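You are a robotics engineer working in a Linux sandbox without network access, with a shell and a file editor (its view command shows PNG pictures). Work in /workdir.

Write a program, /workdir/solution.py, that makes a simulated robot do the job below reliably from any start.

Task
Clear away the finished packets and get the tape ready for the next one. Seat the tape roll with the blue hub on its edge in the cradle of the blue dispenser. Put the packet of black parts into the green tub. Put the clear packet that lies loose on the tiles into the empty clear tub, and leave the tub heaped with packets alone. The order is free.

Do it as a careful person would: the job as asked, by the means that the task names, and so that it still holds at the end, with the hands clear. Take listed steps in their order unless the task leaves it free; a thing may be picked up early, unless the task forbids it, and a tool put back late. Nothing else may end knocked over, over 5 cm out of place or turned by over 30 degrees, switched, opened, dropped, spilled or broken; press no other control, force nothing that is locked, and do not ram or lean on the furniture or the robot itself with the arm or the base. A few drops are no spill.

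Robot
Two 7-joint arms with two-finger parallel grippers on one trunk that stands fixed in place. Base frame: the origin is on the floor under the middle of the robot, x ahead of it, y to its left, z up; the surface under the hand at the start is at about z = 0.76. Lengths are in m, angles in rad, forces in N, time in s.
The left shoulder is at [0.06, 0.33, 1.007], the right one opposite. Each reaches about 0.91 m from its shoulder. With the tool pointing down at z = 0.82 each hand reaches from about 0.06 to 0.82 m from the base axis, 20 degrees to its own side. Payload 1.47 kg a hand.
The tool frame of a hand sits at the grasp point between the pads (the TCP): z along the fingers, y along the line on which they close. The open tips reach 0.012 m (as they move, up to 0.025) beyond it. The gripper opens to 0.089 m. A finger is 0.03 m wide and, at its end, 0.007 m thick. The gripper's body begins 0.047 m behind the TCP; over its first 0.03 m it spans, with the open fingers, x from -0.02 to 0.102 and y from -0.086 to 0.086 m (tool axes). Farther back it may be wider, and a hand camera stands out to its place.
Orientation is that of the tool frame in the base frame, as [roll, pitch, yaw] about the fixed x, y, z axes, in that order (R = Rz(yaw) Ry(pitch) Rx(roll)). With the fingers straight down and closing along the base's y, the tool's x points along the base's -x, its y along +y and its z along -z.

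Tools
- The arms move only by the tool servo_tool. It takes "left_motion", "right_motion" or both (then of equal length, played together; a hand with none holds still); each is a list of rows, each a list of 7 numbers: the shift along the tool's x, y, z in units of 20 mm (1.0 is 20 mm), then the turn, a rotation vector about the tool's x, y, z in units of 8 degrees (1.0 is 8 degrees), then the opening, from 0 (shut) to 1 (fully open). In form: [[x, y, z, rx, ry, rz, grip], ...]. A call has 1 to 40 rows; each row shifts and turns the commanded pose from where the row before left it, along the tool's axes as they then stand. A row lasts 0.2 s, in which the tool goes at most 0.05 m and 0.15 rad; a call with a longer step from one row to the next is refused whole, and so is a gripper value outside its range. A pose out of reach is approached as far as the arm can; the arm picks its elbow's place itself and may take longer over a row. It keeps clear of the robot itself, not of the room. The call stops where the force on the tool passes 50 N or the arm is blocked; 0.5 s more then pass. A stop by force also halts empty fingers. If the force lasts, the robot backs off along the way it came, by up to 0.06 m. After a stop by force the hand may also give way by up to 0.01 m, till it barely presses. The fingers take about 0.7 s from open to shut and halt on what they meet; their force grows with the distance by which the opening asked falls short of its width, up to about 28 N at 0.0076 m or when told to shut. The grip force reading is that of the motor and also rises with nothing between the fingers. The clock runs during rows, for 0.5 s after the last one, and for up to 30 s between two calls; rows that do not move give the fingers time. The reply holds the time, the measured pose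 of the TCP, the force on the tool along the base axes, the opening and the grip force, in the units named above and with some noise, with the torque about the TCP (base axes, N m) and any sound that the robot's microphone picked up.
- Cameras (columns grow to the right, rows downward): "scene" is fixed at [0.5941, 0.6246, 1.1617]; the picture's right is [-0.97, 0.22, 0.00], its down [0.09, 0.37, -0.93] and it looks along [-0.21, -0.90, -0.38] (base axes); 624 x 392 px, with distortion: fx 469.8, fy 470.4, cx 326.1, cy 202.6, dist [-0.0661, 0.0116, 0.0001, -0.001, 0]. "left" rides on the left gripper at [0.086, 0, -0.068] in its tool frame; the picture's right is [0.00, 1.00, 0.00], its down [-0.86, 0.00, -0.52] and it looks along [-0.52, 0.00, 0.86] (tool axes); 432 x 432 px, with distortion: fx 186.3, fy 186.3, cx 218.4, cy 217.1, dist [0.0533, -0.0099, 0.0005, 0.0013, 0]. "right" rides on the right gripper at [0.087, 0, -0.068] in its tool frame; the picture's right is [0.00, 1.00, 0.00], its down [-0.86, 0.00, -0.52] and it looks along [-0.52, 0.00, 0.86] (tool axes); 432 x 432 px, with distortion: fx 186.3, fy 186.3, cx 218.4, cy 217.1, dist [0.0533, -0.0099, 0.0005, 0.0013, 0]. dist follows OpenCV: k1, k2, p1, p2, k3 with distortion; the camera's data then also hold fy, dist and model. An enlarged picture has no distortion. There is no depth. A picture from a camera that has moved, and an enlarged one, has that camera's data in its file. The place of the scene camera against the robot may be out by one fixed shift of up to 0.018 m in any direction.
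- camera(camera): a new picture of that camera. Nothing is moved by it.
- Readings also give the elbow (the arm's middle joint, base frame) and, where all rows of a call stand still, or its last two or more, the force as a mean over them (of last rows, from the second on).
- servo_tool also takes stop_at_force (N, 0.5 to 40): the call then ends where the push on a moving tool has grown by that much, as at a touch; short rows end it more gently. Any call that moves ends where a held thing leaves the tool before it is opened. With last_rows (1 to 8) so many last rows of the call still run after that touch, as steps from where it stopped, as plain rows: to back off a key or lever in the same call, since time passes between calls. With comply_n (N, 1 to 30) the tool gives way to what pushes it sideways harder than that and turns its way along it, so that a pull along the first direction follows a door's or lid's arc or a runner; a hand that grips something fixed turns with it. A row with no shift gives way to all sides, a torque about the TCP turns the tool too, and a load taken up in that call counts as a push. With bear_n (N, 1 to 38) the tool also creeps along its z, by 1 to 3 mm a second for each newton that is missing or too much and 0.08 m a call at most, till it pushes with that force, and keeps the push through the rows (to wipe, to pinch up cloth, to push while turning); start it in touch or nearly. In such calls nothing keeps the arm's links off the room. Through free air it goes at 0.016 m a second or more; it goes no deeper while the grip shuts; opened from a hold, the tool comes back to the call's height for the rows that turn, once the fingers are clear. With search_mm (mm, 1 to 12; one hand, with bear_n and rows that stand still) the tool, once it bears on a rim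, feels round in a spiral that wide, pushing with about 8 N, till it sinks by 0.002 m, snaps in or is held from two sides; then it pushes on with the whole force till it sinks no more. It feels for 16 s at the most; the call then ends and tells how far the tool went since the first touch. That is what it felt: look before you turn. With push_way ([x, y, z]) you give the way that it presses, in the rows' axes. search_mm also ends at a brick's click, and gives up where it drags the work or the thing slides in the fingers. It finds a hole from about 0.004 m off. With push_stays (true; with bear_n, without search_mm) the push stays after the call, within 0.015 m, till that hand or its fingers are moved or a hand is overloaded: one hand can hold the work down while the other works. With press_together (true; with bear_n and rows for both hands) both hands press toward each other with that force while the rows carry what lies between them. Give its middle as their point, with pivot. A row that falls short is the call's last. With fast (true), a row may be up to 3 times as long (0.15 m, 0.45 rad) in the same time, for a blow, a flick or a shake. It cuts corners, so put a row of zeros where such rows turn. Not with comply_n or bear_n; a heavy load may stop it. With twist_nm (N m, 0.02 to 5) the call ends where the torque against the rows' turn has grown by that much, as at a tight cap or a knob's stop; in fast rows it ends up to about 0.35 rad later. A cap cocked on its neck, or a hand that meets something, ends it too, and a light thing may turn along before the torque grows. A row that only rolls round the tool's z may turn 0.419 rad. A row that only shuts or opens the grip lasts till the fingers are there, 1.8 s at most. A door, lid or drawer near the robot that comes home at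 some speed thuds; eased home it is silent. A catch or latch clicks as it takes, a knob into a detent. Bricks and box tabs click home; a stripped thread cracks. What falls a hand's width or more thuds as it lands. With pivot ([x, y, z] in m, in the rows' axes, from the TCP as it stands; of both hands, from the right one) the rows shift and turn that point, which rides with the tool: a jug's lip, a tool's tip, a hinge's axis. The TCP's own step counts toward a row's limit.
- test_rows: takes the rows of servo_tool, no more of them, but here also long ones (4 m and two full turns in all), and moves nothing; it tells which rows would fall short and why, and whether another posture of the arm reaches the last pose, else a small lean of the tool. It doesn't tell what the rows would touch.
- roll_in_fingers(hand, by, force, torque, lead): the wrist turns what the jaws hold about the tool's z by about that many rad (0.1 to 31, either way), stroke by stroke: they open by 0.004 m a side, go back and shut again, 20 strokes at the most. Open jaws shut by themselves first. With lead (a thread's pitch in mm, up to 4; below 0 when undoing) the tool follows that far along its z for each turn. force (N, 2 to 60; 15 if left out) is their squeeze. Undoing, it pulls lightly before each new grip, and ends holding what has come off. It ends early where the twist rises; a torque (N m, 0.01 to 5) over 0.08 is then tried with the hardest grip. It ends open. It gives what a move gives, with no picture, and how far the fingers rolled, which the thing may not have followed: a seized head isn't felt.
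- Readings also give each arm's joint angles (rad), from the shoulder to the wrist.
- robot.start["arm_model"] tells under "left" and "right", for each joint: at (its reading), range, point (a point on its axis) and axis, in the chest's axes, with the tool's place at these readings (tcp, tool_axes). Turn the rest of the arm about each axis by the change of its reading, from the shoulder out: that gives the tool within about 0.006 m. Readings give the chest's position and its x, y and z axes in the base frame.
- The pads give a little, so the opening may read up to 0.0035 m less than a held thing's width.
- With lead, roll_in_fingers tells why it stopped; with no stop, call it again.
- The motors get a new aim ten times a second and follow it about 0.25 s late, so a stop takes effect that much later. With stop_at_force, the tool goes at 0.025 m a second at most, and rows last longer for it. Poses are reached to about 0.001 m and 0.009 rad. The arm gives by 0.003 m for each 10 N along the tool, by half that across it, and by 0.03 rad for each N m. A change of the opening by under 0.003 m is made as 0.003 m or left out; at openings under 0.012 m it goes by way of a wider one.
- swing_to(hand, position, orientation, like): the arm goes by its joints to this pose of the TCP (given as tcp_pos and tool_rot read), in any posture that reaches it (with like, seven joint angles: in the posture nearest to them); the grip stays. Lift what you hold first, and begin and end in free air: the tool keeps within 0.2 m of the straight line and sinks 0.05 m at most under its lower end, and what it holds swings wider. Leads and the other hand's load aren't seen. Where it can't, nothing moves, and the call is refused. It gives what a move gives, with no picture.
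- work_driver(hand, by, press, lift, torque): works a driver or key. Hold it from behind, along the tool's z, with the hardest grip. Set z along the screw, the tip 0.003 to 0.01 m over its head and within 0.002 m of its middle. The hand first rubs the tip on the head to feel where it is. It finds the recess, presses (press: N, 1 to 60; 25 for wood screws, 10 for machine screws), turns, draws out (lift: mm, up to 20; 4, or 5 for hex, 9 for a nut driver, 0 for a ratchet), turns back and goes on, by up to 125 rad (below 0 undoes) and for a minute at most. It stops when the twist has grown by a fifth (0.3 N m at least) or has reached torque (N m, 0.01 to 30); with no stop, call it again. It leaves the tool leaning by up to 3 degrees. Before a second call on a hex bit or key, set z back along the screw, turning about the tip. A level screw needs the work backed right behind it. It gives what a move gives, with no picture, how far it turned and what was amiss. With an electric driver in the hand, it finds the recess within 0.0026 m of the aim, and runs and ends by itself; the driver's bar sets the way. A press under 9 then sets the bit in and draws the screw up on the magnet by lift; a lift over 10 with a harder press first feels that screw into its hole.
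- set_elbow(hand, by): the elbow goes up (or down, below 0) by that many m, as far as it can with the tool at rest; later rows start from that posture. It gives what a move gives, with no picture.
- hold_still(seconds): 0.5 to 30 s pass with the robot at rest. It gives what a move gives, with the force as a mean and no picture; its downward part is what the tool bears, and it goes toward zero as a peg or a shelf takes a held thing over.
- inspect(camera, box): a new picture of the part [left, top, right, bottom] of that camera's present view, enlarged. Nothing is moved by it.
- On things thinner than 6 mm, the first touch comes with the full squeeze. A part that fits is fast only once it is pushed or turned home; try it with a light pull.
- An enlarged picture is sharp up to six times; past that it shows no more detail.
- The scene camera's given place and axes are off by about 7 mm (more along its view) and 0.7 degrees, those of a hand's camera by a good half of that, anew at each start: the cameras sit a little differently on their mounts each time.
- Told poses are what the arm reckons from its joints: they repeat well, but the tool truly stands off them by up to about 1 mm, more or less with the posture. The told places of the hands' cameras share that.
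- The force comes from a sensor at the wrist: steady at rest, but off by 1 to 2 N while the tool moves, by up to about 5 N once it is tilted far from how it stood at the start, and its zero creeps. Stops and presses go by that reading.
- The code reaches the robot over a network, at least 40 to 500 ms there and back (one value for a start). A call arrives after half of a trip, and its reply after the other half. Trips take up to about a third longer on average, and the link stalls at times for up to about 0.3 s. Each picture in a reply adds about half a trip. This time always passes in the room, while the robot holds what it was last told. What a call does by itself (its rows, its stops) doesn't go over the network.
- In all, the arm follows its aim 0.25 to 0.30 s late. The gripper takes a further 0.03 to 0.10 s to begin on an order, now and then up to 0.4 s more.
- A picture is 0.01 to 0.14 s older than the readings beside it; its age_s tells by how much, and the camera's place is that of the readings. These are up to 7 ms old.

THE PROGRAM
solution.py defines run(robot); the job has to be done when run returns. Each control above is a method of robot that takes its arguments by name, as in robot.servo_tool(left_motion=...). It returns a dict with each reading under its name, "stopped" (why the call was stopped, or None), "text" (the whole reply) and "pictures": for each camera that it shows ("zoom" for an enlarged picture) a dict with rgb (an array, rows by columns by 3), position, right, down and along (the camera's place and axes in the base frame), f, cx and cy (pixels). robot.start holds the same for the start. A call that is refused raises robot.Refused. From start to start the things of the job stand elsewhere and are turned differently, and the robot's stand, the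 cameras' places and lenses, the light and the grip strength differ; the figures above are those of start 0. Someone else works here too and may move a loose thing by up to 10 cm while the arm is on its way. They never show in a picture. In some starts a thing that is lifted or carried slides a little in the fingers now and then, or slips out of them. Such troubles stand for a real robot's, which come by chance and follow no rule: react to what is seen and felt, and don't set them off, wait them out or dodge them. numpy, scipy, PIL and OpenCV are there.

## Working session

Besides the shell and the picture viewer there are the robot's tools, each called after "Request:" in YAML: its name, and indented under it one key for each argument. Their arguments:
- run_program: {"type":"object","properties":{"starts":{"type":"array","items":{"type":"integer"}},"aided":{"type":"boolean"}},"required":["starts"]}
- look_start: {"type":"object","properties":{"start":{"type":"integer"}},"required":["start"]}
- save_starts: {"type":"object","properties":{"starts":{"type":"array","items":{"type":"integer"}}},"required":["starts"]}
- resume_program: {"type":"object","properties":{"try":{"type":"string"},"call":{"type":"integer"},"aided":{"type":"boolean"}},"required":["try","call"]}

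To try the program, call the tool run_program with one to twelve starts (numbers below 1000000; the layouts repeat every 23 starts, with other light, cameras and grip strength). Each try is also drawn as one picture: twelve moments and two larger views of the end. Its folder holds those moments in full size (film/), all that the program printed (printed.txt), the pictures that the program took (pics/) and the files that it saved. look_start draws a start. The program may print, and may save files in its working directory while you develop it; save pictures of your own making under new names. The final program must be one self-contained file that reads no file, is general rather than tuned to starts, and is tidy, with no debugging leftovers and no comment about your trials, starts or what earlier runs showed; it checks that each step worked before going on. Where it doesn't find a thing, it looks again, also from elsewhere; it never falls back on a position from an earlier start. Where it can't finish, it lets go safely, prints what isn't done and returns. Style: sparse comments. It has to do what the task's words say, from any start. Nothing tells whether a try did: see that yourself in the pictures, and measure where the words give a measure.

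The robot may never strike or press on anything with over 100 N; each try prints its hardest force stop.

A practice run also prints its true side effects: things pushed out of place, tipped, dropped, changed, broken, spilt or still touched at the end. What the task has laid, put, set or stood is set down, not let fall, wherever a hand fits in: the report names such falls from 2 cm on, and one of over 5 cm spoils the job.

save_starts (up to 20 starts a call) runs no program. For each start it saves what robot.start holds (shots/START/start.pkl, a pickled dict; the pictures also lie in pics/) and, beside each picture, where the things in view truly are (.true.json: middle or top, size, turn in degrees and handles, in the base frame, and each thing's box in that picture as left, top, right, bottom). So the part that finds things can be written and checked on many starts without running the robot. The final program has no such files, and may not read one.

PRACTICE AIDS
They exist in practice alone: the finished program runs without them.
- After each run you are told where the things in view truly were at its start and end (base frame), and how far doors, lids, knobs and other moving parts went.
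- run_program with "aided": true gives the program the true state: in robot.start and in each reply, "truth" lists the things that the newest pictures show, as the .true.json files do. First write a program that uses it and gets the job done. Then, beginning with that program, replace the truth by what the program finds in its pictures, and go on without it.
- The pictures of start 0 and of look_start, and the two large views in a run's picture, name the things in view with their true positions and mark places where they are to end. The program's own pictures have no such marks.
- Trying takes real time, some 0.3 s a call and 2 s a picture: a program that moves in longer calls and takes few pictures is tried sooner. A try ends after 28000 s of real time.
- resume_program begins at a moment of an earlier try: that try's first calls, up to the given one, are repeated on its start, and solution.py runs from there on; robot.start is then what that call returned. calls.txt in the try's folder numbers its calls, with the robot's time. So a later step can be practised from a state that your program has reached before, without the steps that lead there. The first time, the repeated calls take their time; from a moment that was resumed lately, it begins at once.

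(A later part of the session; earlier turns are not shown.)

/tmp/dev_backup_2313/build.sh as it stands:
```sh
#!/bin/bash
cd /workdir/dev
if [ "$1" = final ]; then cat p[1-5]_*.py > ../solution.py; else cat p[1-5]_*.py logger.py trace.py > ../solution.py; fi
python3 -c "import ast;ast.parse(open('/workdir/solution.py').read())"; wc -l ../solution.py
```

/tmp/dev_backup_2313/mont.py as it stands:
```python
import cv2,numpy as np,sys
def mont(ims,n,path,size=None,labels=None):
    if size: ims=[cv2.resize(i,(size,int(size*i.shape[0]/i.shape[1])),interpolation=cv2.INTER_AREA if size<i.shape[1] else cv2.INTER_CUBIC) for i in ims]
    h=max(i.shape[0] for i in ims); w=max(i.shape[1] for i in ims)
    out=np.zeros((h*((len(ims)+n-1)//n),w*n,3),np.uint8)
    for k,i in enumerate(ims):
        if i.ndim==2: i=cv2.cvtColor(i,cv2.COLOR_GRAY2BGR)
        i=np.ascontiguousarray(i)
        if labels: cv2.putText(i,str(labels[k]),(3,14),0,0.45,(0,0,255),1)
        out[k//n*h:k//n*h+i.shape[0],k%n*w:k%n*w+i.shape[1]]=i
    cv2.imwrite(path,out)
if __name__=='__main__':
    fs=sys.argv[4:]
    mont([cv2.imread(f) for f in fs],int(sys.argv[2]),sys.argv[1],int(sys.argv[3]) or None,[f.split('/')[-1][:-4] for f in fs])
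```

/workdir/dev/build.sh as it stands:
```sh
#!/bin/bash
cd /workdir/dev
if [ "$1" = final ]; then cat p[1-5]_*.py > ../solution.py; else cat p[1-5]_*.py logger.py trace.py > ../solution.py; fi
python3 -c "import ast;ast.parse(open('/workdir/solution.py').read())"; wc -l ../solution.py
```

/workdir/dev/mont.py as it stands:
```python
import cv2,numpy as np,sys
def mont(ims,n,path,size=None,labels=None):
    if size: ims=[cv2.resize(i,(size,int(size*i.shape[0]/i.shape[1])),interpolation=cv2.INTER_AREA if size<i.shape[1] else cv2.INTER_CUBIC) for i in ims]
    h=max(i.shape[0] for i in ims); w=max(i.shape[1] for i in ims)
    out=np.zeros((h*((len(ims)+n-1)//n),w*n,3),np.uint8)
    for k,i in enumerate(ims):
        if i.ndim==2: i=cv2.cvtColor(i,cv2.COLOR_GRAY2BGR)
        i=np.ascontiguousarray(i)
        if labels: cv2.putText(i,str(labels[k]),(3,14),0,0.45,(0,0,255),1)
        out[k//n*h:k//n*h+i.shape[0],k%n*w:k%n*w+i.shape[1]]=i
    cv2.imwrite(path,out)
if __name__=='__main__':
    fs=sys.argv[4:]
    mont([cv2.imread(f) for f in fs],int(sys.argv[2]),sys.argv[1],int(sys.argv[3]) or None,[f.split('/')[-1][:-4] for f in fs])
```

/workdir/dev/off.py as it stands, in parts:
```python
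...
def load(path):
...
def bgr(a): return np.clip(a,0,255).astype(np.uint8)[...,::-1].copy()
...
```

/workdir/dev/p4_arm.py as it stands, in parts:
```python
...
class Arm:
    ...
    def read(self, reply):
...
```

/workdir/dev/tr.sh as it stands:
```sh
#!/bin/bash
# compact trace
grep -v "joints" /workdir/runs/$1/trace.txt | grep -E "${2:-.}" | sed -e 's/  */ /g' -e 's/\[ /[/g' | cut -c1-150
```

```bash
cd /workdir && dev/build.sh final && grep -c "_ps\|Logger" solution.py; dev/tr.sh 028_start1013 "clear tub|PLAN|FEEL|ATTEND|PRINT|HELD|JAWS"; echo; dev/tr.sh 028_start1020 "clear tub|PLAN|FEEL|ATTEND|PRINT|HELD|JAWS"
```

```text
1271 ../solution.py
0
 19.4 find clear tub l z1.11 #5 0.74 [0.605 0.211 0.76 ] -265 
 19.4 find clear tub r z1.11 #5 0.58 [0.604 0.183 0.76 ] -265 
 33.2 ATTEND black packet
 41.8 PLAN black packet right c0.1 [0.391 -0.147 0.786] yaw -4.58 lean [0. 0.] op 0.089
 45.8 FEEL short by -0.5 z 0.7860 [0.1, 0.2, -0.1]
 52.1 JAWS 0.000 w 0.0068
 60.7 PLAN green tub right c0.0 [0.38 0.099 0.786] yaw -4.01 lean [0. 0.] op 0.03
 65.4 FEEL short by 22.0 z 0.7935 [-1.0, 0.5, 1.6]
 67.6 JAWS 0.029 w 0.0288
 71.1 ATTEND clear packet
 80.4 find clear tub l z0.96 #17 1.01 [0.608 0.203 0.76 ] -265 
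 84.6 PLAN clear packet left c1.4 [0.637 -0.036 0.788] yaw 1.26 lean [-0.037 -0.114] op 0.056
 89.9 FEEL short by -0.5 z 0.7876 [0.3, -0.1, 0.2]
 92.5 JAWS 0.000 w 0.0040
 99.1 find clear tub l z0.92 #21 0.84 [0.61 0.201 0.76 ] -265 
101.2 find clear tub l z0.86 #22 0.71 [0.61 0.201 0.76 ] -262 
101.2 PLAN clear tub left c0.0 [0.61 0.201 0.786] yaw 1.71 lean [0. 0.] op 0.03
105.4 FEEL short by 28.8 z 0.8003 [0.5, 0.1, 1.1]
107.7 JAWS 0.024 w 0.0239
112.1 find clear tub l z0.96 #23 1.00 [0.604 0.203 0.76 ] -265 
112.1 ATTEND roll
122.1 PLAN roll right c0.0 [0.608 -0.188 0.852] yaw -2.48 lean [0. 0.] op 0.066
125.5 FEEL short by -0.3 z 0.8515 [-0.2, -0.2, -0.3]
127.5 JAWS 0.000 w 0.0248
136.8 HELD [9.4 -0. 45. ] [-0.006 1. 0.004] 
142.3 FEEL short by 21.7 z 0.9088 [0.0, 0.4, 0.5]
148.4 HELD [8.2 -0.1 47. ] [-0.005 1. 0.008] 
151.4 FEEL short by 19.5 z 0.9087 [0.3, 0.3, 0.2]
157.7 HELD [8.4 -0.1 46.3] [-0.007 1. 0.009] 
161.2 FEEL short by -0.4 z 0.8880 [0.0, 0.1, -0.4]
165.0 FEEL short by 7.8 z 0.8632 [0.0, -0.2, 0.8]
166.4 JAWS 0.045 w 0.0450
171.5 ATTEND black packet
175.9 ATTEND clear packet
183.8 find clear tub l z0.96 #39 1.00 [0.604 0.203 0.76 ] -265 
183.8 ATTEND roll
198.6 PRINT Done: both packets are in their tubs and the roll is seated.
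198.6 PRINT END cpu 15

 20.3 find clear tub l z1.11 #5 0.64 [0.603 0.101 0.76 ] -260 
 20.3 find clear tub r z1.11 #5 0.84 [0.599 0.087 0.76 ] -262 
 37.8 ATTEND black packet
 49.3 PLAN black packet right c0.1 [0.334 -0.243 0.786] yaw -4.15 lean [0. 0.] op 0.089
 53.5 FEEL short by 0.2 z 0.7867 [0.2, 0.3, 0.0]
 57.4 JAWS 0.000 w 0.0064
 70.1 PLAN green tub right c0.0 [0.401 0.121 0.786] yaw -3.22 lean [0. 0.] op 0.03
 75.9 FEEL short by 21.3 z 0.7928 [-0.1, -0.2, 1.7]
 78.7 JAWS 0.028 w 0.0285
 84.2 ATTEND clear packet
 94.8 find clear tub l z0.96 #17 0.92 [0.61 0.098 0.76 ] -265 
106.2 PLAN clear packet right c1.1 [0.605 -0.225 0.788] yaw -2.76 lean [0.074 0.03 ] op 0.089
111.2 FEEL short by 0.3 z 0.7879 [0.5, 0.1, 0.2]
118.1 JAWS 0.000 w 0.0038
126.6 find clear tub r z0.92 #21 0.84 [0.614 0.1 0.76 ] -262 
129.5 find clear tub r z0.86 #22 0.65 [0.612 0.098 0.76 ] -262 
129.5 PLAN clear tub right c0.0 [0.612 0.098 0.786] yaw -1.44 lean [0. 0.] op 0.03
135.2 FEEL short by 23.9 z 0.7954 [-0.3, -0.4, 1.6]
137.9 JAWS 0.025 w 0.0250
150.2 find clear tub l z0.96 #23 1.01 [0.612 0.098 0.76 ] -265 
150.2 ATTEND roll
161.5 PLAN roll right c0.0 [0.548 -0.343 0.851] yaw -2.74 lean [0. 0.] op 0.066
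165.7 FEEL short by -0.2 z 0.8508 [0.2, 0.2, 0.4]
168.3 JAWS 0.000 w 0.0253
179.1 HELD [9.3 -0.3 43.4] [0.015 0.999 0.03 ] 
183.8 FEEL short by 0.6 z 0.8870 [-0.1, 0.1, 0.0]
186.9 FEEL short by 9.4 z 0.8628 [-1.6, -0.2, 1.1]
188.6 JAWS 0.045 w 0.0451
194.2 ATTEND black packet
200.8 ATTEND clear packet
210.5 find clear tub l z0.96 #33 1.01 [0.612 0.1 0.76 ] -265 
210.5 ATTEND roll
225.6 PRINT Done: both packets are in their tubs and the roll is seated.
225.6 PRINT END cpu 14
```

View /workdir/runs/028_start1013/film.png

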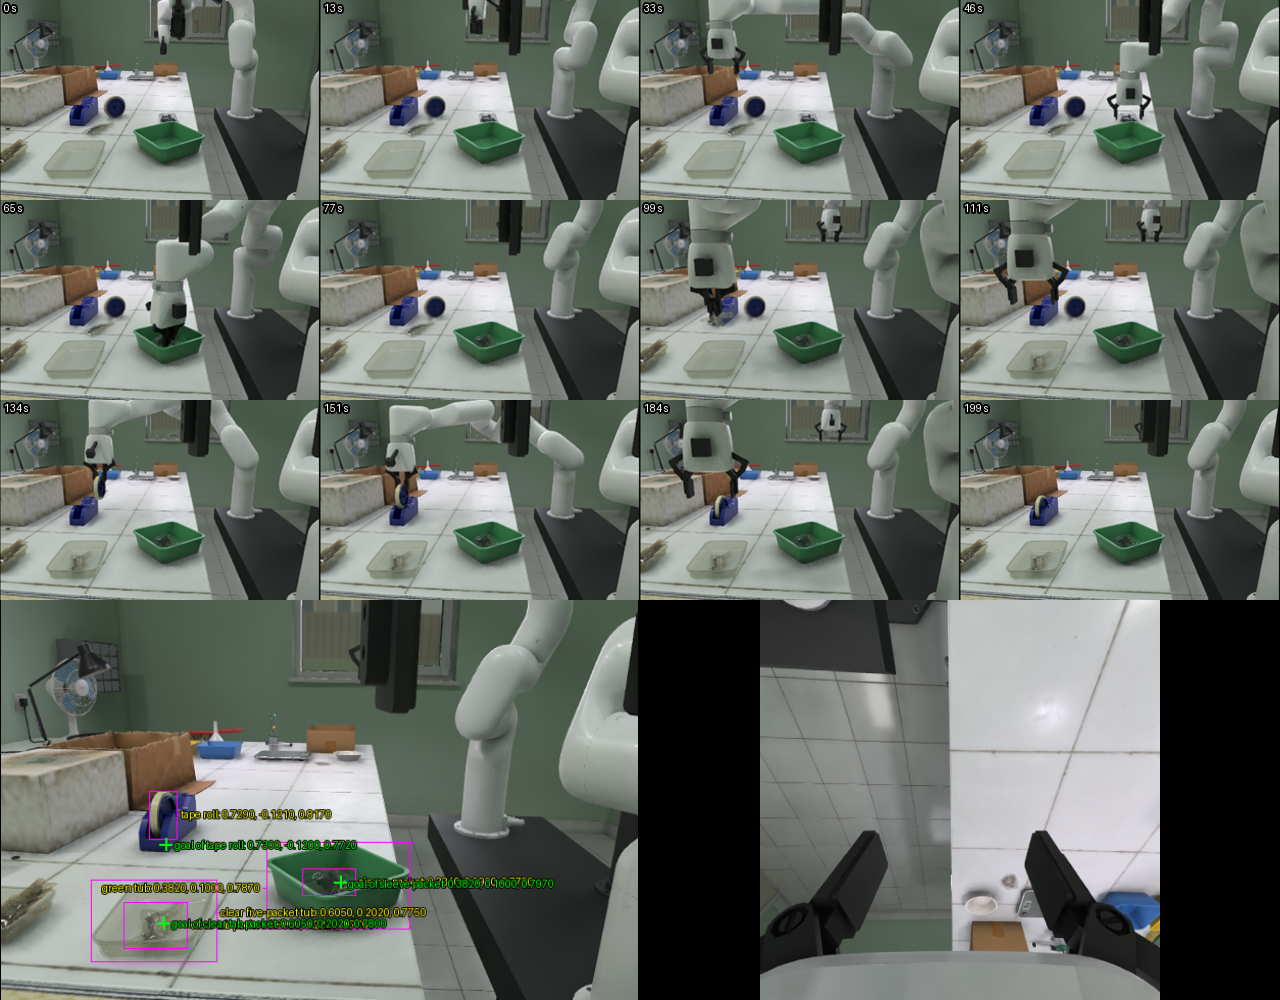

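```bash
cd /workdir && cat > /tmp/m.py <<'EOF'
exec(open('/workdir/dev/off.py').read())
V=load('/workdir/runs/028_start1013/log.pkl')
ims=[bgr(V[k].rgb)[40:330,70:360] for k in (18,19,20,21,22,23,39)]
mont(ims,4,'/tmp/v/c.png',435,[18,19,20,21,22,23,39])
EOF
python3 /tmp/m.py
```

```text
(no output)
```

View /tmp/v/c.png

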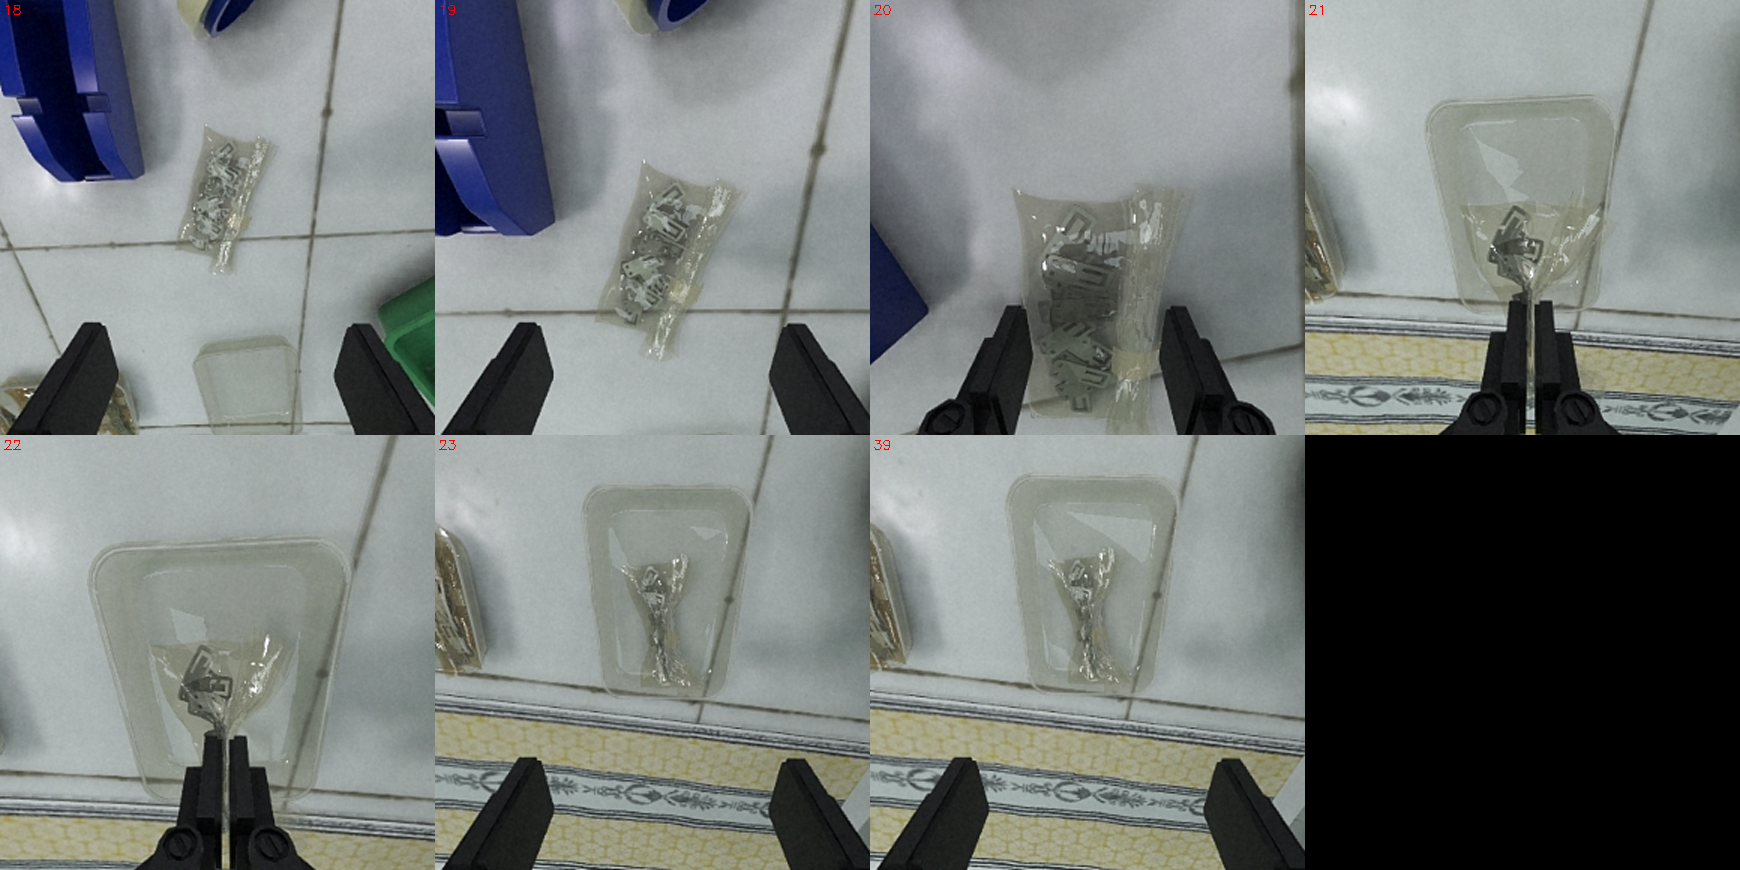

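```bash
cd /workdir && diff dev/solution_v026.py solution.py; md5sum solution.py; awk 'length>120' solution.py | wc -l; grep -n "open(\|pickle\|truth" solution.py
```

```text
354c354,356
<     allowed = np.hypot(rows, columns) * grid.cell <= radius
---
>     distance = np.hypot(rows, columns) * grid.cell
>     # A half-hidden thing fits in more than one place, so the expected one is favoured.
>     favour = np.select([distance <= 0.01, distance <= radius], [1.1, 1.0])
358c360
<         _, score, _, cell = cv2.minMaxLoc(judge(boxes) * allowed)
---
>         _, score, _, cell = cv2.minMaxLoc(judge(boxes) * favour)
915a918
> OFFSETS = (0, 0.002, -0.002, 0.004, -0.004)
1169c1172,1173
<         for offset in (0, 0.002, -0.002, 0.004, -0.004):
---
>         lengthwise, sideways = 0, 0
>         while max(lengthwise, sideways) < len(OFFSETS):
1173c1177
<             pose = self.plan_seating(held).shifted(offset * dispenser.R[:, 0])
---
>             pose = self.plan_seating(held).shifted(dispenser.R @ [OFFSETS[lengthwise], OFFSETS[sideways], 0])
1184a1189,1193
>             # A hub that misses the slot lands on a wall long before the axle would.
>             if arm.pose.p[2] > pose.p[2] + 0.02:
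>                 sideways += 1
>             else:
>                 lengthwise += 1
69147aba50653b56dfcfe72f51f4a3c7  solution.py
0
```

Request:
run_program:
  starts: [2001,2002,2003,2004,2005,2006,2007,2008,2009,2010,2011,2012]

```text
start 2001: the program ran to its end; ended at 183 s after 112 calls; force stops 0; side effects: none; picture: runs/029_start2001/film.png
truly, at the start (base frame, m): tape roll middle [0.599, -0.315, 0.806], turned 24.0 degrees; tape dispenser cradle top [0.73, -0.22, 0.772], turned -90.0 degrees; sleeve packet middle [0.364, -0.437, 0.774], turned -163.0 degrees; green tub middle [0.465, 0.08, 0.787], turned -76.0 degrees; clear tab packet middle [0.554, -0.092, 0.769], turned -134.0 degrees; clear five-packet tub middle [0.658, 0.125, 0.775], turned -90.0 degrees; tape strip middle [0.73, -0.302, 0.836], turned -90.0 degrees; blue tape dispenser middle [0.73, -0.252, 0.798], turned -90.0 degrees; brown tab packet middle [0.786, 0.115, 0.795], turned -83.0 degrees; brown tab packet middle [0.795, 0.123, 0.77], turned 91.0 degrees; half-packed bag middle [0.974, -0.266, 0.912], its own corners [[1.031, -0.318, 0.911], [1.035, -0.219, 0.914], [0.92, -0.215, 0.911], [0.917, -0.314, 0.912]], 100% lying open; brown tab packet middle [0.806, 0.123, 0.782], turned -87.0 degrees
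truly, at the end (base frame, m): tape roll middle [0.73, -0.219, 0.818], turned 90.0 degrees; tape dispenser cradle top [0.73, -0.22, 0.772], turned -90.0 degrees; sleeve packet middle [0.462, 0.081, 0.779]; green tub middle [0.465, 0.08, 0.787], turned -76.0 degrees; clear tab packet middle [0.658, 0.126, 0.773]; clear five-packet tub middle [0.658, 0.125, 0.775], turned -90.0 degrees
truly, parts that move: carton flap turns from 0 (shut) to 80 (open) degrees: -0.1 at the start, -0.1 to -0.1 on the way, -0.1 at the end; top left drawer slides from 0 (shut) to 380 (open) mm: 0 at the start, 0 to 0 on the way, 0 at the end
Done: both packets are in their tubs and the roll is seated.

start 2002: the program ran to its end; ended at 189 s after 111 calls; force stops 0; side effects: none; picture: runs/029_start2002/film.png
truly, at the start (base frame, m): tape roll middle [0.614, -0.183, 0.806], turned 38.0 degrees; tape dispenser cradle top [0.73, -0.12, 0.772], turned -90.0 degrees; sleeve packet middle [0.392, -0.147, 0.774], turned 8.0 degrees; green tub middle [0.382, 0.1, 0.787], turned -141.0 degrees; clear tab packet middle [0.638, -0.038, 0.769], turned 71.0 degrees; clear five-packet tub middle [0.612, 0.202, 0.775], turned 7.0 degrees; blue tape dispenser middle [0.73, -0.152, 0.798], turned -90.0 degrees
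truly, at the end (base frame, m): tape roll middle [0.731, -0.119, 0.818], turned 90.0 degrees; tape dispenser cradle top [0.73, -0.12, 0.772], turned -90.0 degrees; sleeve packet middle [0.381, 0.101, 0.778]; green tub middle [0.382, 0.1, 0.787], turned -141.0 degrees; clear tab packet middle [0.608, 0.204, 0.771]; clear five-packet tub middle [0.612, 0.203, 0.775], turned 7.0 degrees
truly, parts that move: carton flap turns from 0 (shut) to 80 (open) degrees: -0.1 at the start, -0.1 to -0.1 on the way, -0.1 at the end; left goods cupboard door turns from 0 (shut) to 100 (open) degrees: 0 at the start, 0 to 0 on the way, 0 at the end; top left drawer slides from 0 (shut) to 380 (open) mm: 0 at the start, 0 to 0 on the way, 0 at the end
Done: both packets are in their tubs and the roll is seated.

start 2003: the program ran to its end; ended at 228 s after 115 calls; force stops 0; side effects: none; picture: runs/029_start2003/film.png
truly, at the start (base frame, m): tape roll middle [0.509, -0.278, 0.806], turned -109.0 degrees; tape dispenser cradle top [0.68, -0.17, 0.772], turned -90.0 degrees; sleeve packet middle [0.317, -0.351, 0.774], turned 50.0 degrees; green tub middle [0.326, 0.14, 0.787], turned -154.0 degrees; clear tab packet middle [0.497, -0.035, 0.769], turned -62.0 degrees; clear five-packet tub middle [0.581, 0.129, 0.775], turned 102.0 degrees; tape strip middle [0.68, -0.252, 0.836], turned -90.0 degrees; blue tape dispenser middle [0.68, -0.202, 0.798], turned -90.0 degrees
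truly, at the end (base frame, m): tape roll middle [0.68, -0.169, 0.818], turned -90.0 degrees; tape dispenser cradle top [0.68, -0.17, 0.772], turned -90.0 degrees; sleeve packet middle [0.328, 0.14, 0.778]; green tub middle [0.326, 0.14, 0.787], turned -154.0 degrees; clear tab packet middle [0.583, 0.119, 0.772]; clear five-packet tub middle [0.581, 0.129, 0.775], turned 102.0 degrees
truly, parts that move: carton flap turns from 0 (shut) to 80 (open) degrees: -0.1 at the start, -0.1 to -0.1 on the way, -0.1 at the end
Done: both packets are in their tubs and the roll is seated.

start 2004: the program ran to its end; ended at 195 s after 112 calls; force stops 0; side effects: none; picture: runs/029_start2004/film.png
truly, at the start (base frame, m): tape roll middle [0.642, -0.273, 0.806], turned -94.0 degrees; tape dispenser cradle top [0.73, -0.12, 0.772], turned -90.0 degrees; sleeve packet middle [0.381, -0.049, 0.774], turned 138.0 degrees; green tub middle [0.459, 0.193, 0.787], turned 17.0 degrees; clear tab packet middle [0.605, 0.009, 0.769], turned -76.0 degrees; clear five-packet tub middle [0.658, 0.225, 0.775], turned -90.0 degrees
truly, at the end (base frame, m): tape roll middle [0.731, -0.12, 0.818], turned -90.0 degrees; tape dispenser cradle top [0.73, -0.12, 0.772], turned -90.0 degrees; sleeve packet middle [0.451, 0.193, 0.778]; green tub middle [0.459, 0.194, 0.787], turned 17.0 degrees; clear tab packet middle [0.655, 0.219, 0.772]; clear five-packet tub middle [0.659, 0.224, 0.775], turned -90.0 degrees
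truly, parts that move: carton flap turns from 0 (shut) to 80 (open) degrees: -0.1 at the start, -0.1 to -0.1 on the way, -0.1 at the end
Done: both packets are in their tubs and the roll is seated.

start 2005: the program ran to its end; ended at 250 s after 125 calls; force stops 0; side effects: none; picture: runs/029_start2005/film.png
truly, at the start (base frame, m): tape roll middle [0.59, -0.203, 0.806], turned 58.0 degrees; tape dispenser cradle top [0.68, -0.17, 0.772], turned -90.0 degrees; sleeve packet middle [0.38, -0.289, 0.774], turned -40.0 degrees; green tub middle [0.377, -0.003, 0.787], turned -98.0 degrees; clear tab packet middle [0.56, -0.053, 0.769], turned 166.0 degrees; clear five-packet tub middle [0.567, 0.128, 0.775], turned -169.0 degrees; tape strip middle [0.68, -0.252, 0.836], turned -90.0 degrees; blue tape dispenser middle [0.68, -0.202, 0.798], turned -90.0 degrees; half-packed bag middle [0.924, -0.216, 0.912], its own corners [[0.981, -0.268, 0.911], [0.985, -0.169, 0.914], [0.87, -0.165, 0.911], [0.867, -0.264, 0.912]], 100% lying open; steel tab middle [0.931, -0.23, 0.911], turned -70.0 degrees; steel tab middle [0.927, -0.201, 0.911], turned -96.0 degrees; steel tab middle [0.942, -0.202, 0.911], turned -104.0 degrees; steel tab middle [0.953, -0.229, 0.912], turned -32.0 degrees; carton flap middle [0.788, -0.559, 0.762], turned to -0.1 degrees (shut 0.0, open 80.0); steel tab middle [0.949, -0.203, 0.912], turned -152.0 degrees
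truly, at the end (base frame, m): tape roll middle [0.681, -0.171, 0.817], turned 90.0 degrees; tape dispenser cradle top [0.68, -0.17, 0.772], turned -90.0 degrees; sleeve packet middle [0.379, 0.0, 0.778]; green tub middle [0.377, -0.003, 0.787], turned -98.0 degrees; clear tab packet middle [0.574, 0.129, 0.773]; clear five-packet tub middle [0.567, 0.128, 0.775], turned -169.0 degrees
truly, parts that move: carton flap turns from 0 (shut) to 80 (open) degrees: -0.1 at the start, -0.1 to -0.1 on the way, -0.1 at the end
Done: both packets are in their tubs and the roll is seated.

start 2006: the program ran to its end; ended at 236 s after 123 calls; force stops 0; side effects: none; picture: runs/029_start2006/film.png
truly, at the start (base frame, m): tape roll middle [0.639, -0.393, 0.806], turned -43.0 degrees; tape dispenser cradle top [0.73, -0.22, 0.772], turned -90.0 degrees; sleeve packet middle [0.422, -0.226, 0.774], turned -139.0 degrees; green tub middle [0.37, 0.078, 0.787], turned 80.0 degrees; clear tab packet middle [0.757, -0.086, 0.769], turned -54.0 degrees; clear five-packet tub middle [0.589, 0.095, 0.775], turned 129.0 degrees
truly, at the end (base frame, m): tape roll middle [0.731, -0.219, 0.818], turned -90.0 degrees; tape dispenser cradle top [0.73, -0.22, 0.772], turned -90.0 degrees; sleeve packet middle [0.369, 0.076, 0.778]; green tub middle [0.37, 0.078, 0.787], turned 80.0 degrees; clear tab packet middle [0.584, 0.089, 0.775]; clear five-packet tub middle [0.585, 0.093, 0.775], turned 129.0 degrees
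truly, parts that move: carton flap turns from 0 (shut) to 80 (open) degrees: -0.1 at the start, -0.1 to -0.1 on the way, -0.1 at the end; top left drawer slides from 0 (shut) to 380 (open) mm: 0 at the start, 0 to 0 on the way, 0 at the end
Done: both packets are in their tubs and the roll is seated.

start 2007: the program ran to its end; ended at 221 s after 118 calls; force stops 0; side effects: none; picture: runs/029_start2007/film.png
truly, at the start (base frame, m): tape roll middle [0.654, -0.184, 0.806], turned 86.0 degrees; tape dispenser cradle top [0.73, -0.22, 0.772], turned -90.0 degrees; sleeve packet middle [0.39, -0.255, 0.774], turned 68.0 degrees; green tub middle [0.43, 0.05, 0.787], turned 107.0 degrees; clear tab packet middle [0.614, -0.055, 0.769], turned -110.0 degrees; clear five-packet tub middle [0.64, 0.127, 0.775], turned 123.0 degrees; tape strip middle [0.73, -0.302, 0.836], turned -90.0 degrees; blue tape dispenser middle [0.73, -0.252, 0.798], turned -90.0 degrees; brown tab packet middle [0.787, 0.115, 0.795], turned -83.0 degrees; brown tab packet middle [0.795, 0.123, 0.77], turned 91.0 degrees
truly, at the end (base frame, m): tape roll middle [0.73, -0.219, 0.818], turned 90.0 degrees; tape dispenser cradle top [0.73, -0.22, 0.772], turned -90.0 degrees; sleeve packet middle [0.429, 0.055, 0.778]; green tub middle [0.43, 0.05, 0.787], turned 107.0 degrees; clear tab packet middle [0.638, 0.133, 0.771]; clear five-packet tub middle [0.631, 0.13, 0.775], turned 122.0 degrees
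truly, parts that move: carton flap turns from 0 (shut) to 80 (open) degrees: -0.1 at the start, -0.1 to -0.1 on the way, -0.1 at the end; top left drawer slides from 0 (shut) to 380 (open) mm: 0 at the start, 0 to 0 on the way, 0 at the end
Done: both packets are in their tubs and the roll is seated.

start 2008: the program ran to its end; ended at 233 s after 128 calls; force stops 0; side effects: none; picture: runs/029_start2008/film.png
truly, at the start (base frame, m): tape roll middle [0.603, -0.129, 0.806], turned 114.0 degrees; tape dispenser cradle top [0.73, -0.12, 0.772], turned -90.0 degrees; sleeve packet middle [0.365, -0.066, 0.774], turned 43.0 degrees; green tub middle [0.381, 0.207, 0.787], turned -109.0 degrees; clear tab packet middle [0.681, 0.017, 0.769], turned 75.0 degrees; clear five-packet tub middle [0.561, 0.149, 0.775], turned 2.0 degrees
truly, at the end (base frame, m): tape roll middle [0.73, -0.12, 0.818], turned 90.0 degrees; tape dispenser cradle top [0.73, -0.12, 0.772], turned -90.0 degrees; sleeve packet middle [0.377, 0.202, 0.779]; green tub middle [0.381, 0.207, 0.787], turned -109.0 degrees; clear tab packet middle [0.563, 0.146, 0.771]; clear five-packet tub middle [0.561, 0.149, 0.775], turned 2.0 degrees
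truly, parts that move: carton flap turns from 0 (shut) to 80 (open) degrees: -0.1 at the start, -0.1 to -0.1 on the way, -0.1 at the end
clear packet: the clear packet has moved
Done: both packets are in their tubs and the roll is seated.

start 2009: the program ran to its end; ended at 224 s after 116 calls; force stops 0; side effects: none; picture: runs/029_start2009/film.png
truly, at the start (base frame, m): tape roll middle [0.556, -0.338, 0.806], turned 22.0 degrees; tape dispenser cradle top [0.73, -0.22, 0.772], turned -90.0 degrees; sleeve packet middle [0.336, -0.244, 0.774], turned 31.0 degrees; green tub middle [0.403, 0.124, 0.787], turned 175.0 degrees; clear tab packet middle [0.61, -0.225, 0.769], turned -175.0 degrees; clear five-packet tub middle [0.613, 0.101, 0.775], turned 7.0 degrees; blue tape dispenser middle [0.73, -0.252, 0.798], turned -90.0 degrees
truly, at the end (base frame, m): tape roll middle [0.73, -0.22, 0.818], turned 90.0 degrees; sleeve packet middle [0.403, 0.125, 0.777]; green tub middle [0.403, 0.124, 0.787], turned 175.0 degrees; clear tab packet middle [0.616, 0.093, 0.773]; clear five-packet tub middle [0.618, 0.101, 0.775], turned 6.0 degrees
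truly, parts that move: carton flap turns from 0 (shut) to 80 (open) degrees: -0.1 at the start, -0.1 to -0.1 on the way, -0.1 at the end; left goods cupboard door turns from 0 (shut) to 100 (open) degrees: 0 at the start, 0 to 0 on the way, 0 at the end; top left drawer slides from 0 (shut) to 380 (open) mm: 0 at the start, 0 to 0 on the way, 0 at the end
Done: both packets are in their tubs and the roll is seated.

start 2010: the program ran to its end; ended at 229 s after 123 calls; force stops 0; side effects: none; picture: runs/029_start2010/film.png
truly, at the start (base frame, m): tape roll middle [0.591, -0.445, 0.806], turned -1.0 degrees; tape dispenser cradle top [0.73, -0.22, 0.772], turned -90.0 degrees; sleeve packet middle [0.422, -0.313, 0.774], turned 53.0 degrees; green tub middle [0.422, 0.112, 0.787], turned 84.0 degrees; clear tab packet middle [0.601, -0.105, 0.769], turned -105.0 degrees; clear five-packet tub middle [0.632, 0.111, 0.775], turned 29.0 degrees; brown tab packet middle [0.787, 0.115, 0.795], turned -83.0 degrees
truly, at the end (base frame, m): tape roll middle [0.731, -0.22, 0.818], turned -90.0 degrees; tape dispenser cradle top [0.73, -0.22, 0.772], turned -90.0 degrees; sleeve packet middle [0.422, 0.113, 0.778]; green tub middle [0.422, 0.112, 0.787], turned 84.0 degrees; clear tab packet middle [0.631, 0.113, 0.773]; clear five-packet tub middle [0.632, 0.111, 0.775], turned 29.0 degrees
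truly, parts that move: carton flap turns from 0 (shut) to 80 (open) degrees: -0.1 at the start, -0.1 to -0.1 on the way, -0.1 at the end; top left drawer slides from 0 (shut) to 380 (open) mm: 0 at the start, 0 to 0 on the way, 0 at the end
black packet: the black packet has moved
Done: both packets are in their tubs and the roll is seated.

start 2011: the program ran to its end; ended at 168 s after 105 calls; force stops 0; side effects: none; picture: runs/029_start2011/film.png
truly, at the start (base frame, m): tape roll middle [0.632, -0.331, 0.806], turned -15.0 degrees; tape dispenser cradle top [0.73, -0.22, 0.772], turned -90.0 degrees; sleeve packet middle [0.458, -0.285, 0.774], turned 22.0 degrees; green tub middle [0.36, -0.016, 0.787], turned -70.0 degrees; clear tab packet middle [0.738, -0.078, 0.769], turned 135.0 degrees; clear five-packet tub middle [0.563, 0.005, 0.775], turned 147.0 degrees; tape strip middle [0.73, -0.302, 0.836], turned -90.0 degrees; blue tape dispenser middle [0.73, -0.252, 0.798], turned -90.0 degrees
truly, at the end (base frame, m): tape roll middle [0.73, -0.219, 0.818], turned -90.0 degrees; tape dispenser cradle top [0.73, -0.22, 0.772], turned -90.0 degrees; sleeve packet middle [0.361, -0.018, 0.779]; green tub middle [0.36, -0.016, 0.787], turned -70.0 degrees; clear tab packet middle [0.567, 0.002, 0.772]; clear five-packet tub middle [0.562, 0.004, 0.775], turned 147.0 degrees
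truly, parts that move: top left drawer slides from 0 (shut) to 380 (open) mm: 0 at the start, 0 to 0 on the way, 0 at the end
Done: both packets are in their tubs and the roll is seated.

start 2012: the program ran to its end; ended at 191 s after 121 calls; force stops 0; side effects: none; picture: runs/029_start2012/film.png
truly, at the start (base frame, m): tape roll middle [0.567, -0.263, 0.806], turned -85.0 degrees; tape dispenser cradle top [0.68, -0.17, 0.772], turned -90.0 degrees; sleeve packet middle [0.307, -0.073, 0.774], turned -126.0 degrees; green tub middle [0.366, 0.143, 0.787], turned -75.0 degrees; clear tab packet middle [0.589, -0.051, 0.769], turned -6.0 degrees; clear five-packet tub middle [0.587, 0.133, 0.775], turned -95.0 degrees; blue tape dispenser middle [0.68, -0.202, 0.798], turned -90.0 degrees
truly, at the end (base frame, m): tape roll middle [0.681, -0.169, 0.818], turned -90.0 degrees; tape dispenser cradle top [0.68, -0.17, 0.772], turned -90.0 degrees; sleeve packet middle [0.366, 0.144, 0.779]; green tub middle [0.366, 0.143, 0.787], turned -75.0 degrees; clear tab packet middle [0.591, 0.132, 0.771]; clear five-packet tub middle [0.588, 0.133, 0.775], turned -95.0 degrees
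clear packet: the clear packet has moved
Done: both packets are in their tubs and the roll is seated.
```

Request:
run_program:
  starts: [2013,2014,2015,2016,2017,2018,2019,2020,2021,2022,2023]

```text
start 2013: the program ran to its end; ended at 216 s after 129 calls; force stops 0; side effects: none; picture: runs/030_start2013/film.png
truly, at the start (base frame, m): tape roll middle [0.504, -0.253, 0.806], turned 125.0 degrees; tape dispenser cradle top [0.68, -0.17, 0.772], turned -90.0 degrees; sleeve packet middle [0.326, -0.091, 0.774], turned 158.0 degrees; green tub middle [0.296, 0.09, 0.787], turned 178.0 degrees; clear tab packet middle [0.73, -0.024, 0.769], turned -3.0 degrees; clear five-packet tub middle [0.601, 0.158, 0.775], turned -26.0 degrees; tape strip middle [0.68, -0.252, 0.836], turned -90.0 degrees; blue tape dispenser middle [0.68, -0.202, 0.798], turned -90.0 degrees
truly, at the end (base frame, m): tape roll middle [0.681, -0.169, 0.818], turned 90.0 degrees; tape dispenser cradle top [0.68, -0.17, 0.772], turned -90.0 degrees; sleeve packet middle [0.293, 0.089, 0.778]; green tub middle [0.296, 0.09, 0.787], turned 178.0 degrees; clear tab packet middle [0.61, 0.157, 0.771]; clear five-packet tub middle [0.605, 0.157, 0.775], turned -26.0 degrees
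truly, parts that move: carton flap turns from 0 (shut) to 80 (open) degrees: -0.1 at the start, -0.1 to -0.1 on the way, -0.1 at the end
clear packet: the clear packet has moved
Done: both packets are in their tubs and the roll is seated.

start 2014: the program ran to its end; ended at 200 s after 109 calls; force stops 0; side effects: none; picture: runs/030_start2014/film.png
truly, at the start (base frame, m): tape roll middle [0.544, -0.247, 0.806], turned -7.0 degrees; tape dispenser cradle top [0.68, -0.12, 0.772], turned -90.0 degrees; sleeve packet middle [0.379, -0.133, 0.774], turned 75.0 degrees; green tub middle [0.314, 0.049, 0.787], turned 157.0 degrees; clear tab packet middle [0.523, 0.017, 0.769], turned 98.0 degrees; clear five-packet tub middle [0.56, 0.201, 0.775], turned 9.0 degrees; brown tab packet middle [0.737, 0.215, 0.795], turned -83.0 degrees
truly, at the end (base frame, m): tape roll middle [0.68, -0.12, 0.818], turned -90.0 degrees; tape dispenser cradle top [0.68, -0.12, 0.772], turned -90.0 degrees; sleeve packet middle [0.316, 0.055, 0.778]; green tub middle [0.314, 0.049, 0.787], turned 157.0 degrees; clear tab packet middle [0.559, 0.202, 0.772]; clear five-packet tub middle [0.562, 0.201, 0.775], turned 9.0 degrees
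truly, parts that move: carton flap turns from 0 (shut) to 80 (open) degrees: -0.1 at the start, -0.1 to -0.1 on the way, -0.1 at the end; left goods cupboard door turns from 0 (shut) to 100 (open) degrees: 0 at the start, 0 to 0 on the way, 0 at the end; top left drawer slides from 0 (shut) to 380 (open) mm: 0 at the start, 0 to 0 on the way, 0 at the end
Done: both packets are in their tubs and the roll is seated.

start 2015: the program ran to its end; ended at 213 s after 124 calls; force stops 0; side effects: none; picture: runs/030_start2015/film.png
truly, at the start (base frame, m): tape roll middle [0.63, -0.055, 0.806], turned -151.0 degrees; tape dispenser cradle top [0.73, -0.12, 0.772], turned -90.0 degrees; sleeve packet middle [0.425, -0.185, 0.774], turned 0.0 degrees; green tub middle [0.375, 0.203, 0.787], turned 101.0 degrees; clear tab packet middle [0.594, 0.033, 0.769], turned 1.0 degrees; clear five-packet tub middle [0.631, 0.177, 0.775], turned -57.0 degrees; blue tape dispenser middle [0.73, -0.152, 0.798], turned -90.0 degrees
truly, at the end (base frame, m): tape roll middle [0.731, -0.119, 0.818], turned -90.0 degrees; tape dispenser cradle top [0.73, -0.12, 0.772], turned -90.0 degrees; sleeve packet middle [0.377, 0.203, 0.778]; green tub middle [0.375, 0.203, 0.787], turned 101.0 degrees; clear tab packet middle [0.64, 0.172, 0.773]; clear five-packet tub middle [0.632, 0.176, 0.775], turned -57.0 degrees
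truly, parts that move: carton flap turns from 0 (shut) to 80 (open) degrees: -0.1 at the start, -0.1 to -0.1 on the way, -0.1 at the end; left goods cupboard door turns from 0 (shut) to 100 (open) degrees: 0 at the start, 0 to 0 on the way, 0 at the end; top left drawer slides from 0 (shut) to 380 (open) mm: 0 at the start, 0 to 0 on the way, 0 at the end
clear packet: the clear packet has moved
Done: both packets are in their tubs and the roll is seated.

start 2016: the program ran to its end; ended at 199 s after 126 calls; force stops 0; side effects: none; picture: runs/030_start2016/film.png
truly, at the start (base frame, m): tape roll middle [0.539, -0.106, 0.806], turned 151.0 degrees; tape dispenser cradle top [0.68, -0.17, 0.772], turned -90.0 degrees; sleeve packet middle [0.265, -0.35, 0.774], turned -1.0 degrees; green tub middle [0.357, -0.046, 0.787], turned 8.0 degrees; clear tab packet middle [0.692, -0.037, 0.769], turned 3.0 degrees; clear five-packet tub middle [0.616, 0.117, 0.775], turned -89.0 degrees; tape strip middle [0.68, -0.252, 0.836], turned -90.0 degrees; blue tape dispenser middle [0.68, -0.202, 0.798], turned -90.0 degrees
truly, at the end (base frame, m): tape roll middle [0.68, -0.169, 0.818], turned 90.0 degrees; tape dispenser cradle top [0.68, -0.17, 0.772], turned -90.0 degrees; sleeve packet middle [0.356, -0.047, 0.779]; green tub middle [0.357, -0.046, 0.787], turned 8.0 degrees; clear tab packet middle [0.619, 0.117, 0.772]; clear five-packet tub middle [0.617, 0.117, 0.775], turned -89.0 degrees
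truly, parts that move: carton flap turns from 0 (shut) to 80 (open) degrees: -0.1 at the start, -0.1 to -0.1 on the way, -0.1 at the end
Done: both packets are in their tubs and the roll is seated.

start 2017: the program ran to its end; ended at 196 s after 115 calls; force stops 0; side effects: none; picture: runs/030_start2017/film.png
truly, at the start (base frame, m): tape roll middle [0.64, -0.256, 0.806], turned 173.0 degrees; tape dispenser cradle top [0.73, -0.12, 0.772], turned -90.0 degrees; sleeve packet middle [0.512, -0.267, 0.774], turned 155.0 degrees; green tub middle [0.367, 0.067, 0.787], turned 68.0 degrees; clear tab packet middle [0.622, 0.031, 0.769], turned -101.0 degrees; clear five-packet tub middle [0.601, 0.23, 0.775], turned 11.0 degrees; tape strip middle [0.73, -0.202, 0.836], turned -90.0 degrees; blue tape dispenser middle [0.73, -0.152, 0.798], turned -90.0 degrees; brown tab packet middle [0.787, 0.215, 0.795], turned -83.0 degrees
truly, at the end (base frame, m): tape roll middle [0.731, -0.12, 0.818], turned -90.0 degrees; tape dispenser cradle top [0.73, -0.12, 0.772], turned -90.0 degrees; sleeve packet middle [0.366, 0.066, 0.777]; green tub middle [0.367, 0.067, 0.787], turned 68.0 degrees; clear tab packet middle [0.598, 0.231, 0.773]; clear five-packet tub middle [0.601, 0.23, 0.775], turned 11.0 degrees
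truly, parts that move: carton flap turns from 0 (shut) to 80 (open) degrees: -0.1 at the start, -0.1 to -0.1 on the way, -0.1 at the end; top left drawer slides from 0 (shut) to 380 (open) mm: 0 at the start, 0 to 0 on the way, 0 at the end
Done: both packets are in their tubs and the roll is seated.

start 2018: the program ran to its end; ended at 179 s after 109 calls; force stops 0; side effects: none; picture: runs/030_start2018/film.png
truly, at the start (base frame, m): tape roll middle [0.664, -0.062, 0.806], turned -12.0 degrees; tape dispenser cradle top [0.73, -0.17, 0.772], turned -90.0 degrees; sleeve packet middle [0.526, -0.349, 0.774], turned -179.0 degrees; green tub middle [0.366, 0.142, 0.787], turned 99.0 degrees; clear tab packet middle [0.548, -0.038, 0.769], turned -106.0 degrees; clear five-packet tub middle [0.579, 0.178, 0.775], turned 100.0 degrees; brown tab packet middle [0.787, 0.165, 0.795], turned -83.0 degrees; brown tab packet middle [0.795, 0.173, 0.77], turned 91.0 degrees
truly, at the end (base frame, m): tape roll middle [0.729, -0.17, 0.818], turned -90.0 degrees; tape dispenser cradle top [0.73, -0.17, 0.772], turned -90.0 degrees; sleeve packet middle [0.367, 0.143, 0.779]; green tub middle [0.366, 0.142, 0.787], turned 99.0 degrees; clear tab packet middle [0.578, 0.172, 0.773]; clear five-packet tub middle [0.58, 0.177, 0.775], turned 100.0 degrees
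truly, parts that move: carton flap turns from 0 (shut) to 80 (open) degrees: -0.1 at the start, -0.1 to -0.1 on the way, -0.1 at the end; top left drawer slides from 0 (shut) to 380 (open) mm: 0 at the start, 0 to 0 on the way, 0 at the end
Done: both packets are in their tubs and the roll is seated.

start 2019: the program ran to its end; ended at 194 s after 116 calls; force stops 0; side effects: none; picture: runs/030_start2019/film.png
truly, at the start (base frame, m): tape roll middle [0.586, -0.305, 0.806], turned -120.0 degrees; tape dispenser cradle top [0.68, -0.17, 0.772], turned -90.0 degrees; sleeve packet middle [0.393, -0.352, 0.774], turned -146.0 degrees; green tub middle [0.301, 0.003, 0.787], turned 84.0 degrees; clear tab packet middle [0.561, -0.17, 0.769], turned -74.0 degrees; clear five-packet tub middle [0.589, 0.135, 0.775], turned -129.0 degrees
truly, at the end (base frame, m): tape roll middle [0.68, -0.17, 0.818], turned -91.0 degrees; tape dispenser cradle top [0.68, -0.17, 0.772], turned -90.0 degrees; sleeve packet middle [0.301, 0.001, 0.779]; green tub middle [0.301, 0.003, 0.787], turned 84.0 degrees; clear tab packet middle [0.589, 0.13, 0.773]; clear five-packet tub middle [0.589, 0.135, 0.775], turned -129.0 degrees
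truly, parts that move: carton flap turns from 0 (shut) to 80 (open) degrees: -0.1 at the start, -0.1 to -0.1 on the way, -0.1 at the end
Done: both packets are in their tubs and the roll is seated.

start 2020: the program ran to its end; ended at 237 s after 125 calls; force stops 0; side effects: none; picture: runs/030_start2020/film.png
truly, at the start (base frame, m): tape roll middle [0.556, -0.267, 0.806], turned 131.0 degrees; tape dispenser cradle top [0.73, -0.22, 0.772], turned -90.0 degrees; sleeve packet middle [0.357, -0.173, 0.774], turned 115.0 degrees; green tub middle [0.393, 0.108, 0.787], turned 124.0 degrees; clear tab packet middle [0.646, -0.087, 0.769], turned -95.0 degrees; clear five-packet tub middle [0.621, 0.138, 0.775], turned -79.0 degrees; tape strip middle [0.73, -0.302, 0.836], turned -90.0 degrees; blue tape dispenser middle [0.73, -0.252, 0.798], turned -90.0 degrees
truly, at the end (base frame, m): tape roll middle [0.73, -0.22, 0.818], turned 90.0 degrees; tape dispenser cradle top [0.73, -0.22, 0.772], turned -90.0 degrees; sleeve packet middle [0.392, 0.11, 0.778]; green tub middle [0.393, 0.108, 0.787], turned 124.0 degrees; clear tab packet middle [0.619, 0.145, 0.772]; clear five-packet tub middle [0.621, 0.139, 0.775], turned -79.0 degrees
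truly, parts that move: carton flap turns from 0 (shut) to 80 (open) degrees: -0.1 at the start, -0.1 to -0.1 on the way, -0.1 at the end; top left drawer slides from 0 (shut) to 380 (open) mm: 0 at the start, 0 to 0 on the way, 0 at the end
clear packet: the clear packet has moved
Done: both packets are in their tubs and the roll is seated.

start 2021: the program ran to its end; ended at 190 s after 109 calls; force stops 0; side effects: none; picture: runs/030_start2021/film.png
truly, at the start (base frame, m): tape roll middle [0.555, -0.185, 0.806], turned 156.0 degrees; tape dispenser cradle top [0.73, -0.12, 0.772], turned -90.0 degrees; sleeve packet middle [0.405, -0.293, 0.774], turned 141.0 degrees; green tub middle [0.353, 0.2, 0.787], turned -173.0 degrees; clear tab packet middle [0.664, 0.035, 0.769], turned 143.0 degrees; clear five-packet tub middle [0.616, 0.231, 0.775], turned -113.0 degrees; tape strip middle [0.73, -0.202, 0.836], turned -90.0 degrees; blue tape dispenser middle [0.73, -0.152, 0.798], turned -90.0 degrees
truly, at the end (base frame, m): tape roll middle [0.73, -0.121, 0.817], turned 90.0 degrees; tape dispenser cradle top [0.73, -0.12, 0.772], turned -90.0 degrees; sleeve packet middle [0.351, 0.197, 0.778]; green tub middle [0.351, 0.202, 0.787], turned -173.0 degrees; clear tab packet middle [0.612, 0.228, 0.774]; clear five-packet tub middle [0.616, 0.232, 0.775], turned -113.0 degrees
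truly, parts that move: carton flap turns from 0 (shut) to 80 (open) degrees: -0.1 at the start, -0.1 to -0.1 on the way, -0.1 at the end; top left drawer slides from 0 (shut) to 380 (open) mm: 0 at the start, 0 to 0 on the way, 0 at the end
Done: both packets are in their tubs and the roll is seated.

start 2022: the program ran to its end; ended at 191 s after 123 calls; force stops 0; side effects: none; picture: runs/030_start2022/film.png
truly, at the start (base frame, m): tape roll middle [0.607, -0.31, 0.806], turned -171.0 degrees; tape dispenser cradle top [0.73, -0.17, 0.772], turned -90.0 degrees; sleeve packet middle [0.436, -0.224, 0.774], turned -3.0 degrees; green tub middle [0.354, 0.144, 0.787], turned 112.0 degrees; clear tab packet middle [0.618, -0.108, 0.769], turned 104.0 degrees; clear five-packet tub middle [0.528, 0.128, 0.775], turned 4.0 degrees; tape strip middle [0.73, -0.252, 0.836], turned -90.0 degrees; blue tape dispenser middle [0.73, -0.202, 0.798], turned -90.0 degrees
truly, at the end (base frame, m): tape roll middle [0.728, -0.169, 0.818], turned -91.0 degrees; sleeve packet middle [0.356, 0.144, 0.778]; green tub middle [0.354, 0.144, 0.787], turned 112.0 degrees; clear tab packet middle [0.537, 0.132, 0.773]; clear five-packet tub middle [0.528, 0.128, 0.775], turned 4.0 degrees
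truly, parts that move: carton flap turns from 0 (shut) to 80 (open) degrees: -0.1 at the start, -0.1 to -0.1 on the way, -0.1 at the end; top left drawer slides from 0 (shut) to 380 (open) mm: 0 at the start, 0 to 0 on the way, 0 at the end
Done: both packets are in their tubs and the roll is seated.

start 2023: the program ran to its end; ended at 195 s after 106 calls; force stops 0; side effects: none; picture: runs/030_start2023/film.png
truly, at the start (base frame, m): tape roll middle [0.546, -0.139, 0.806], turned 31.0 degrees; tape dispenser cradle top [0.68, -0.12, 0.772], turned -90.0 degrees; sleeve packet middle [0.399, -0.157, 0.774], turned -17.0 degrees; green tub middle [0.336, 0.145, 0.787], turned -125.0 degrees; clear tab packet middle [0.562, -0.025, 0.769], turned 14.0 degrees; clear five-packet tub middle [0.597, 0.169, 0.775], turned -22.0 degrees
truly, at the end (base frame, m): tape roll middle [0.68, -0.12, 0.818], turned 90.0 degrees; tape dispenser cradle top [0.68, -0.12, 0.772], turned -90.0 degrees; sleeve packet middle [0.338, 0.146, 0.779]; green tub middle [0.336, 0.145, 0.787], turned -125.0 degrees; clear tab packet middle [0.596, 0.181, 0.771]; clear five-packet tub middle [0.596, 0.169, 0.775], turned -21.0 degrees
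truly, parts that move: carton flap turns from 0 (shut) to 80 (open) degrees: -0.1 at the start, -0.1 to -0.1 on the way, -0.1 at the end
Done: both packets are in their tubs and the roll is seated.
```

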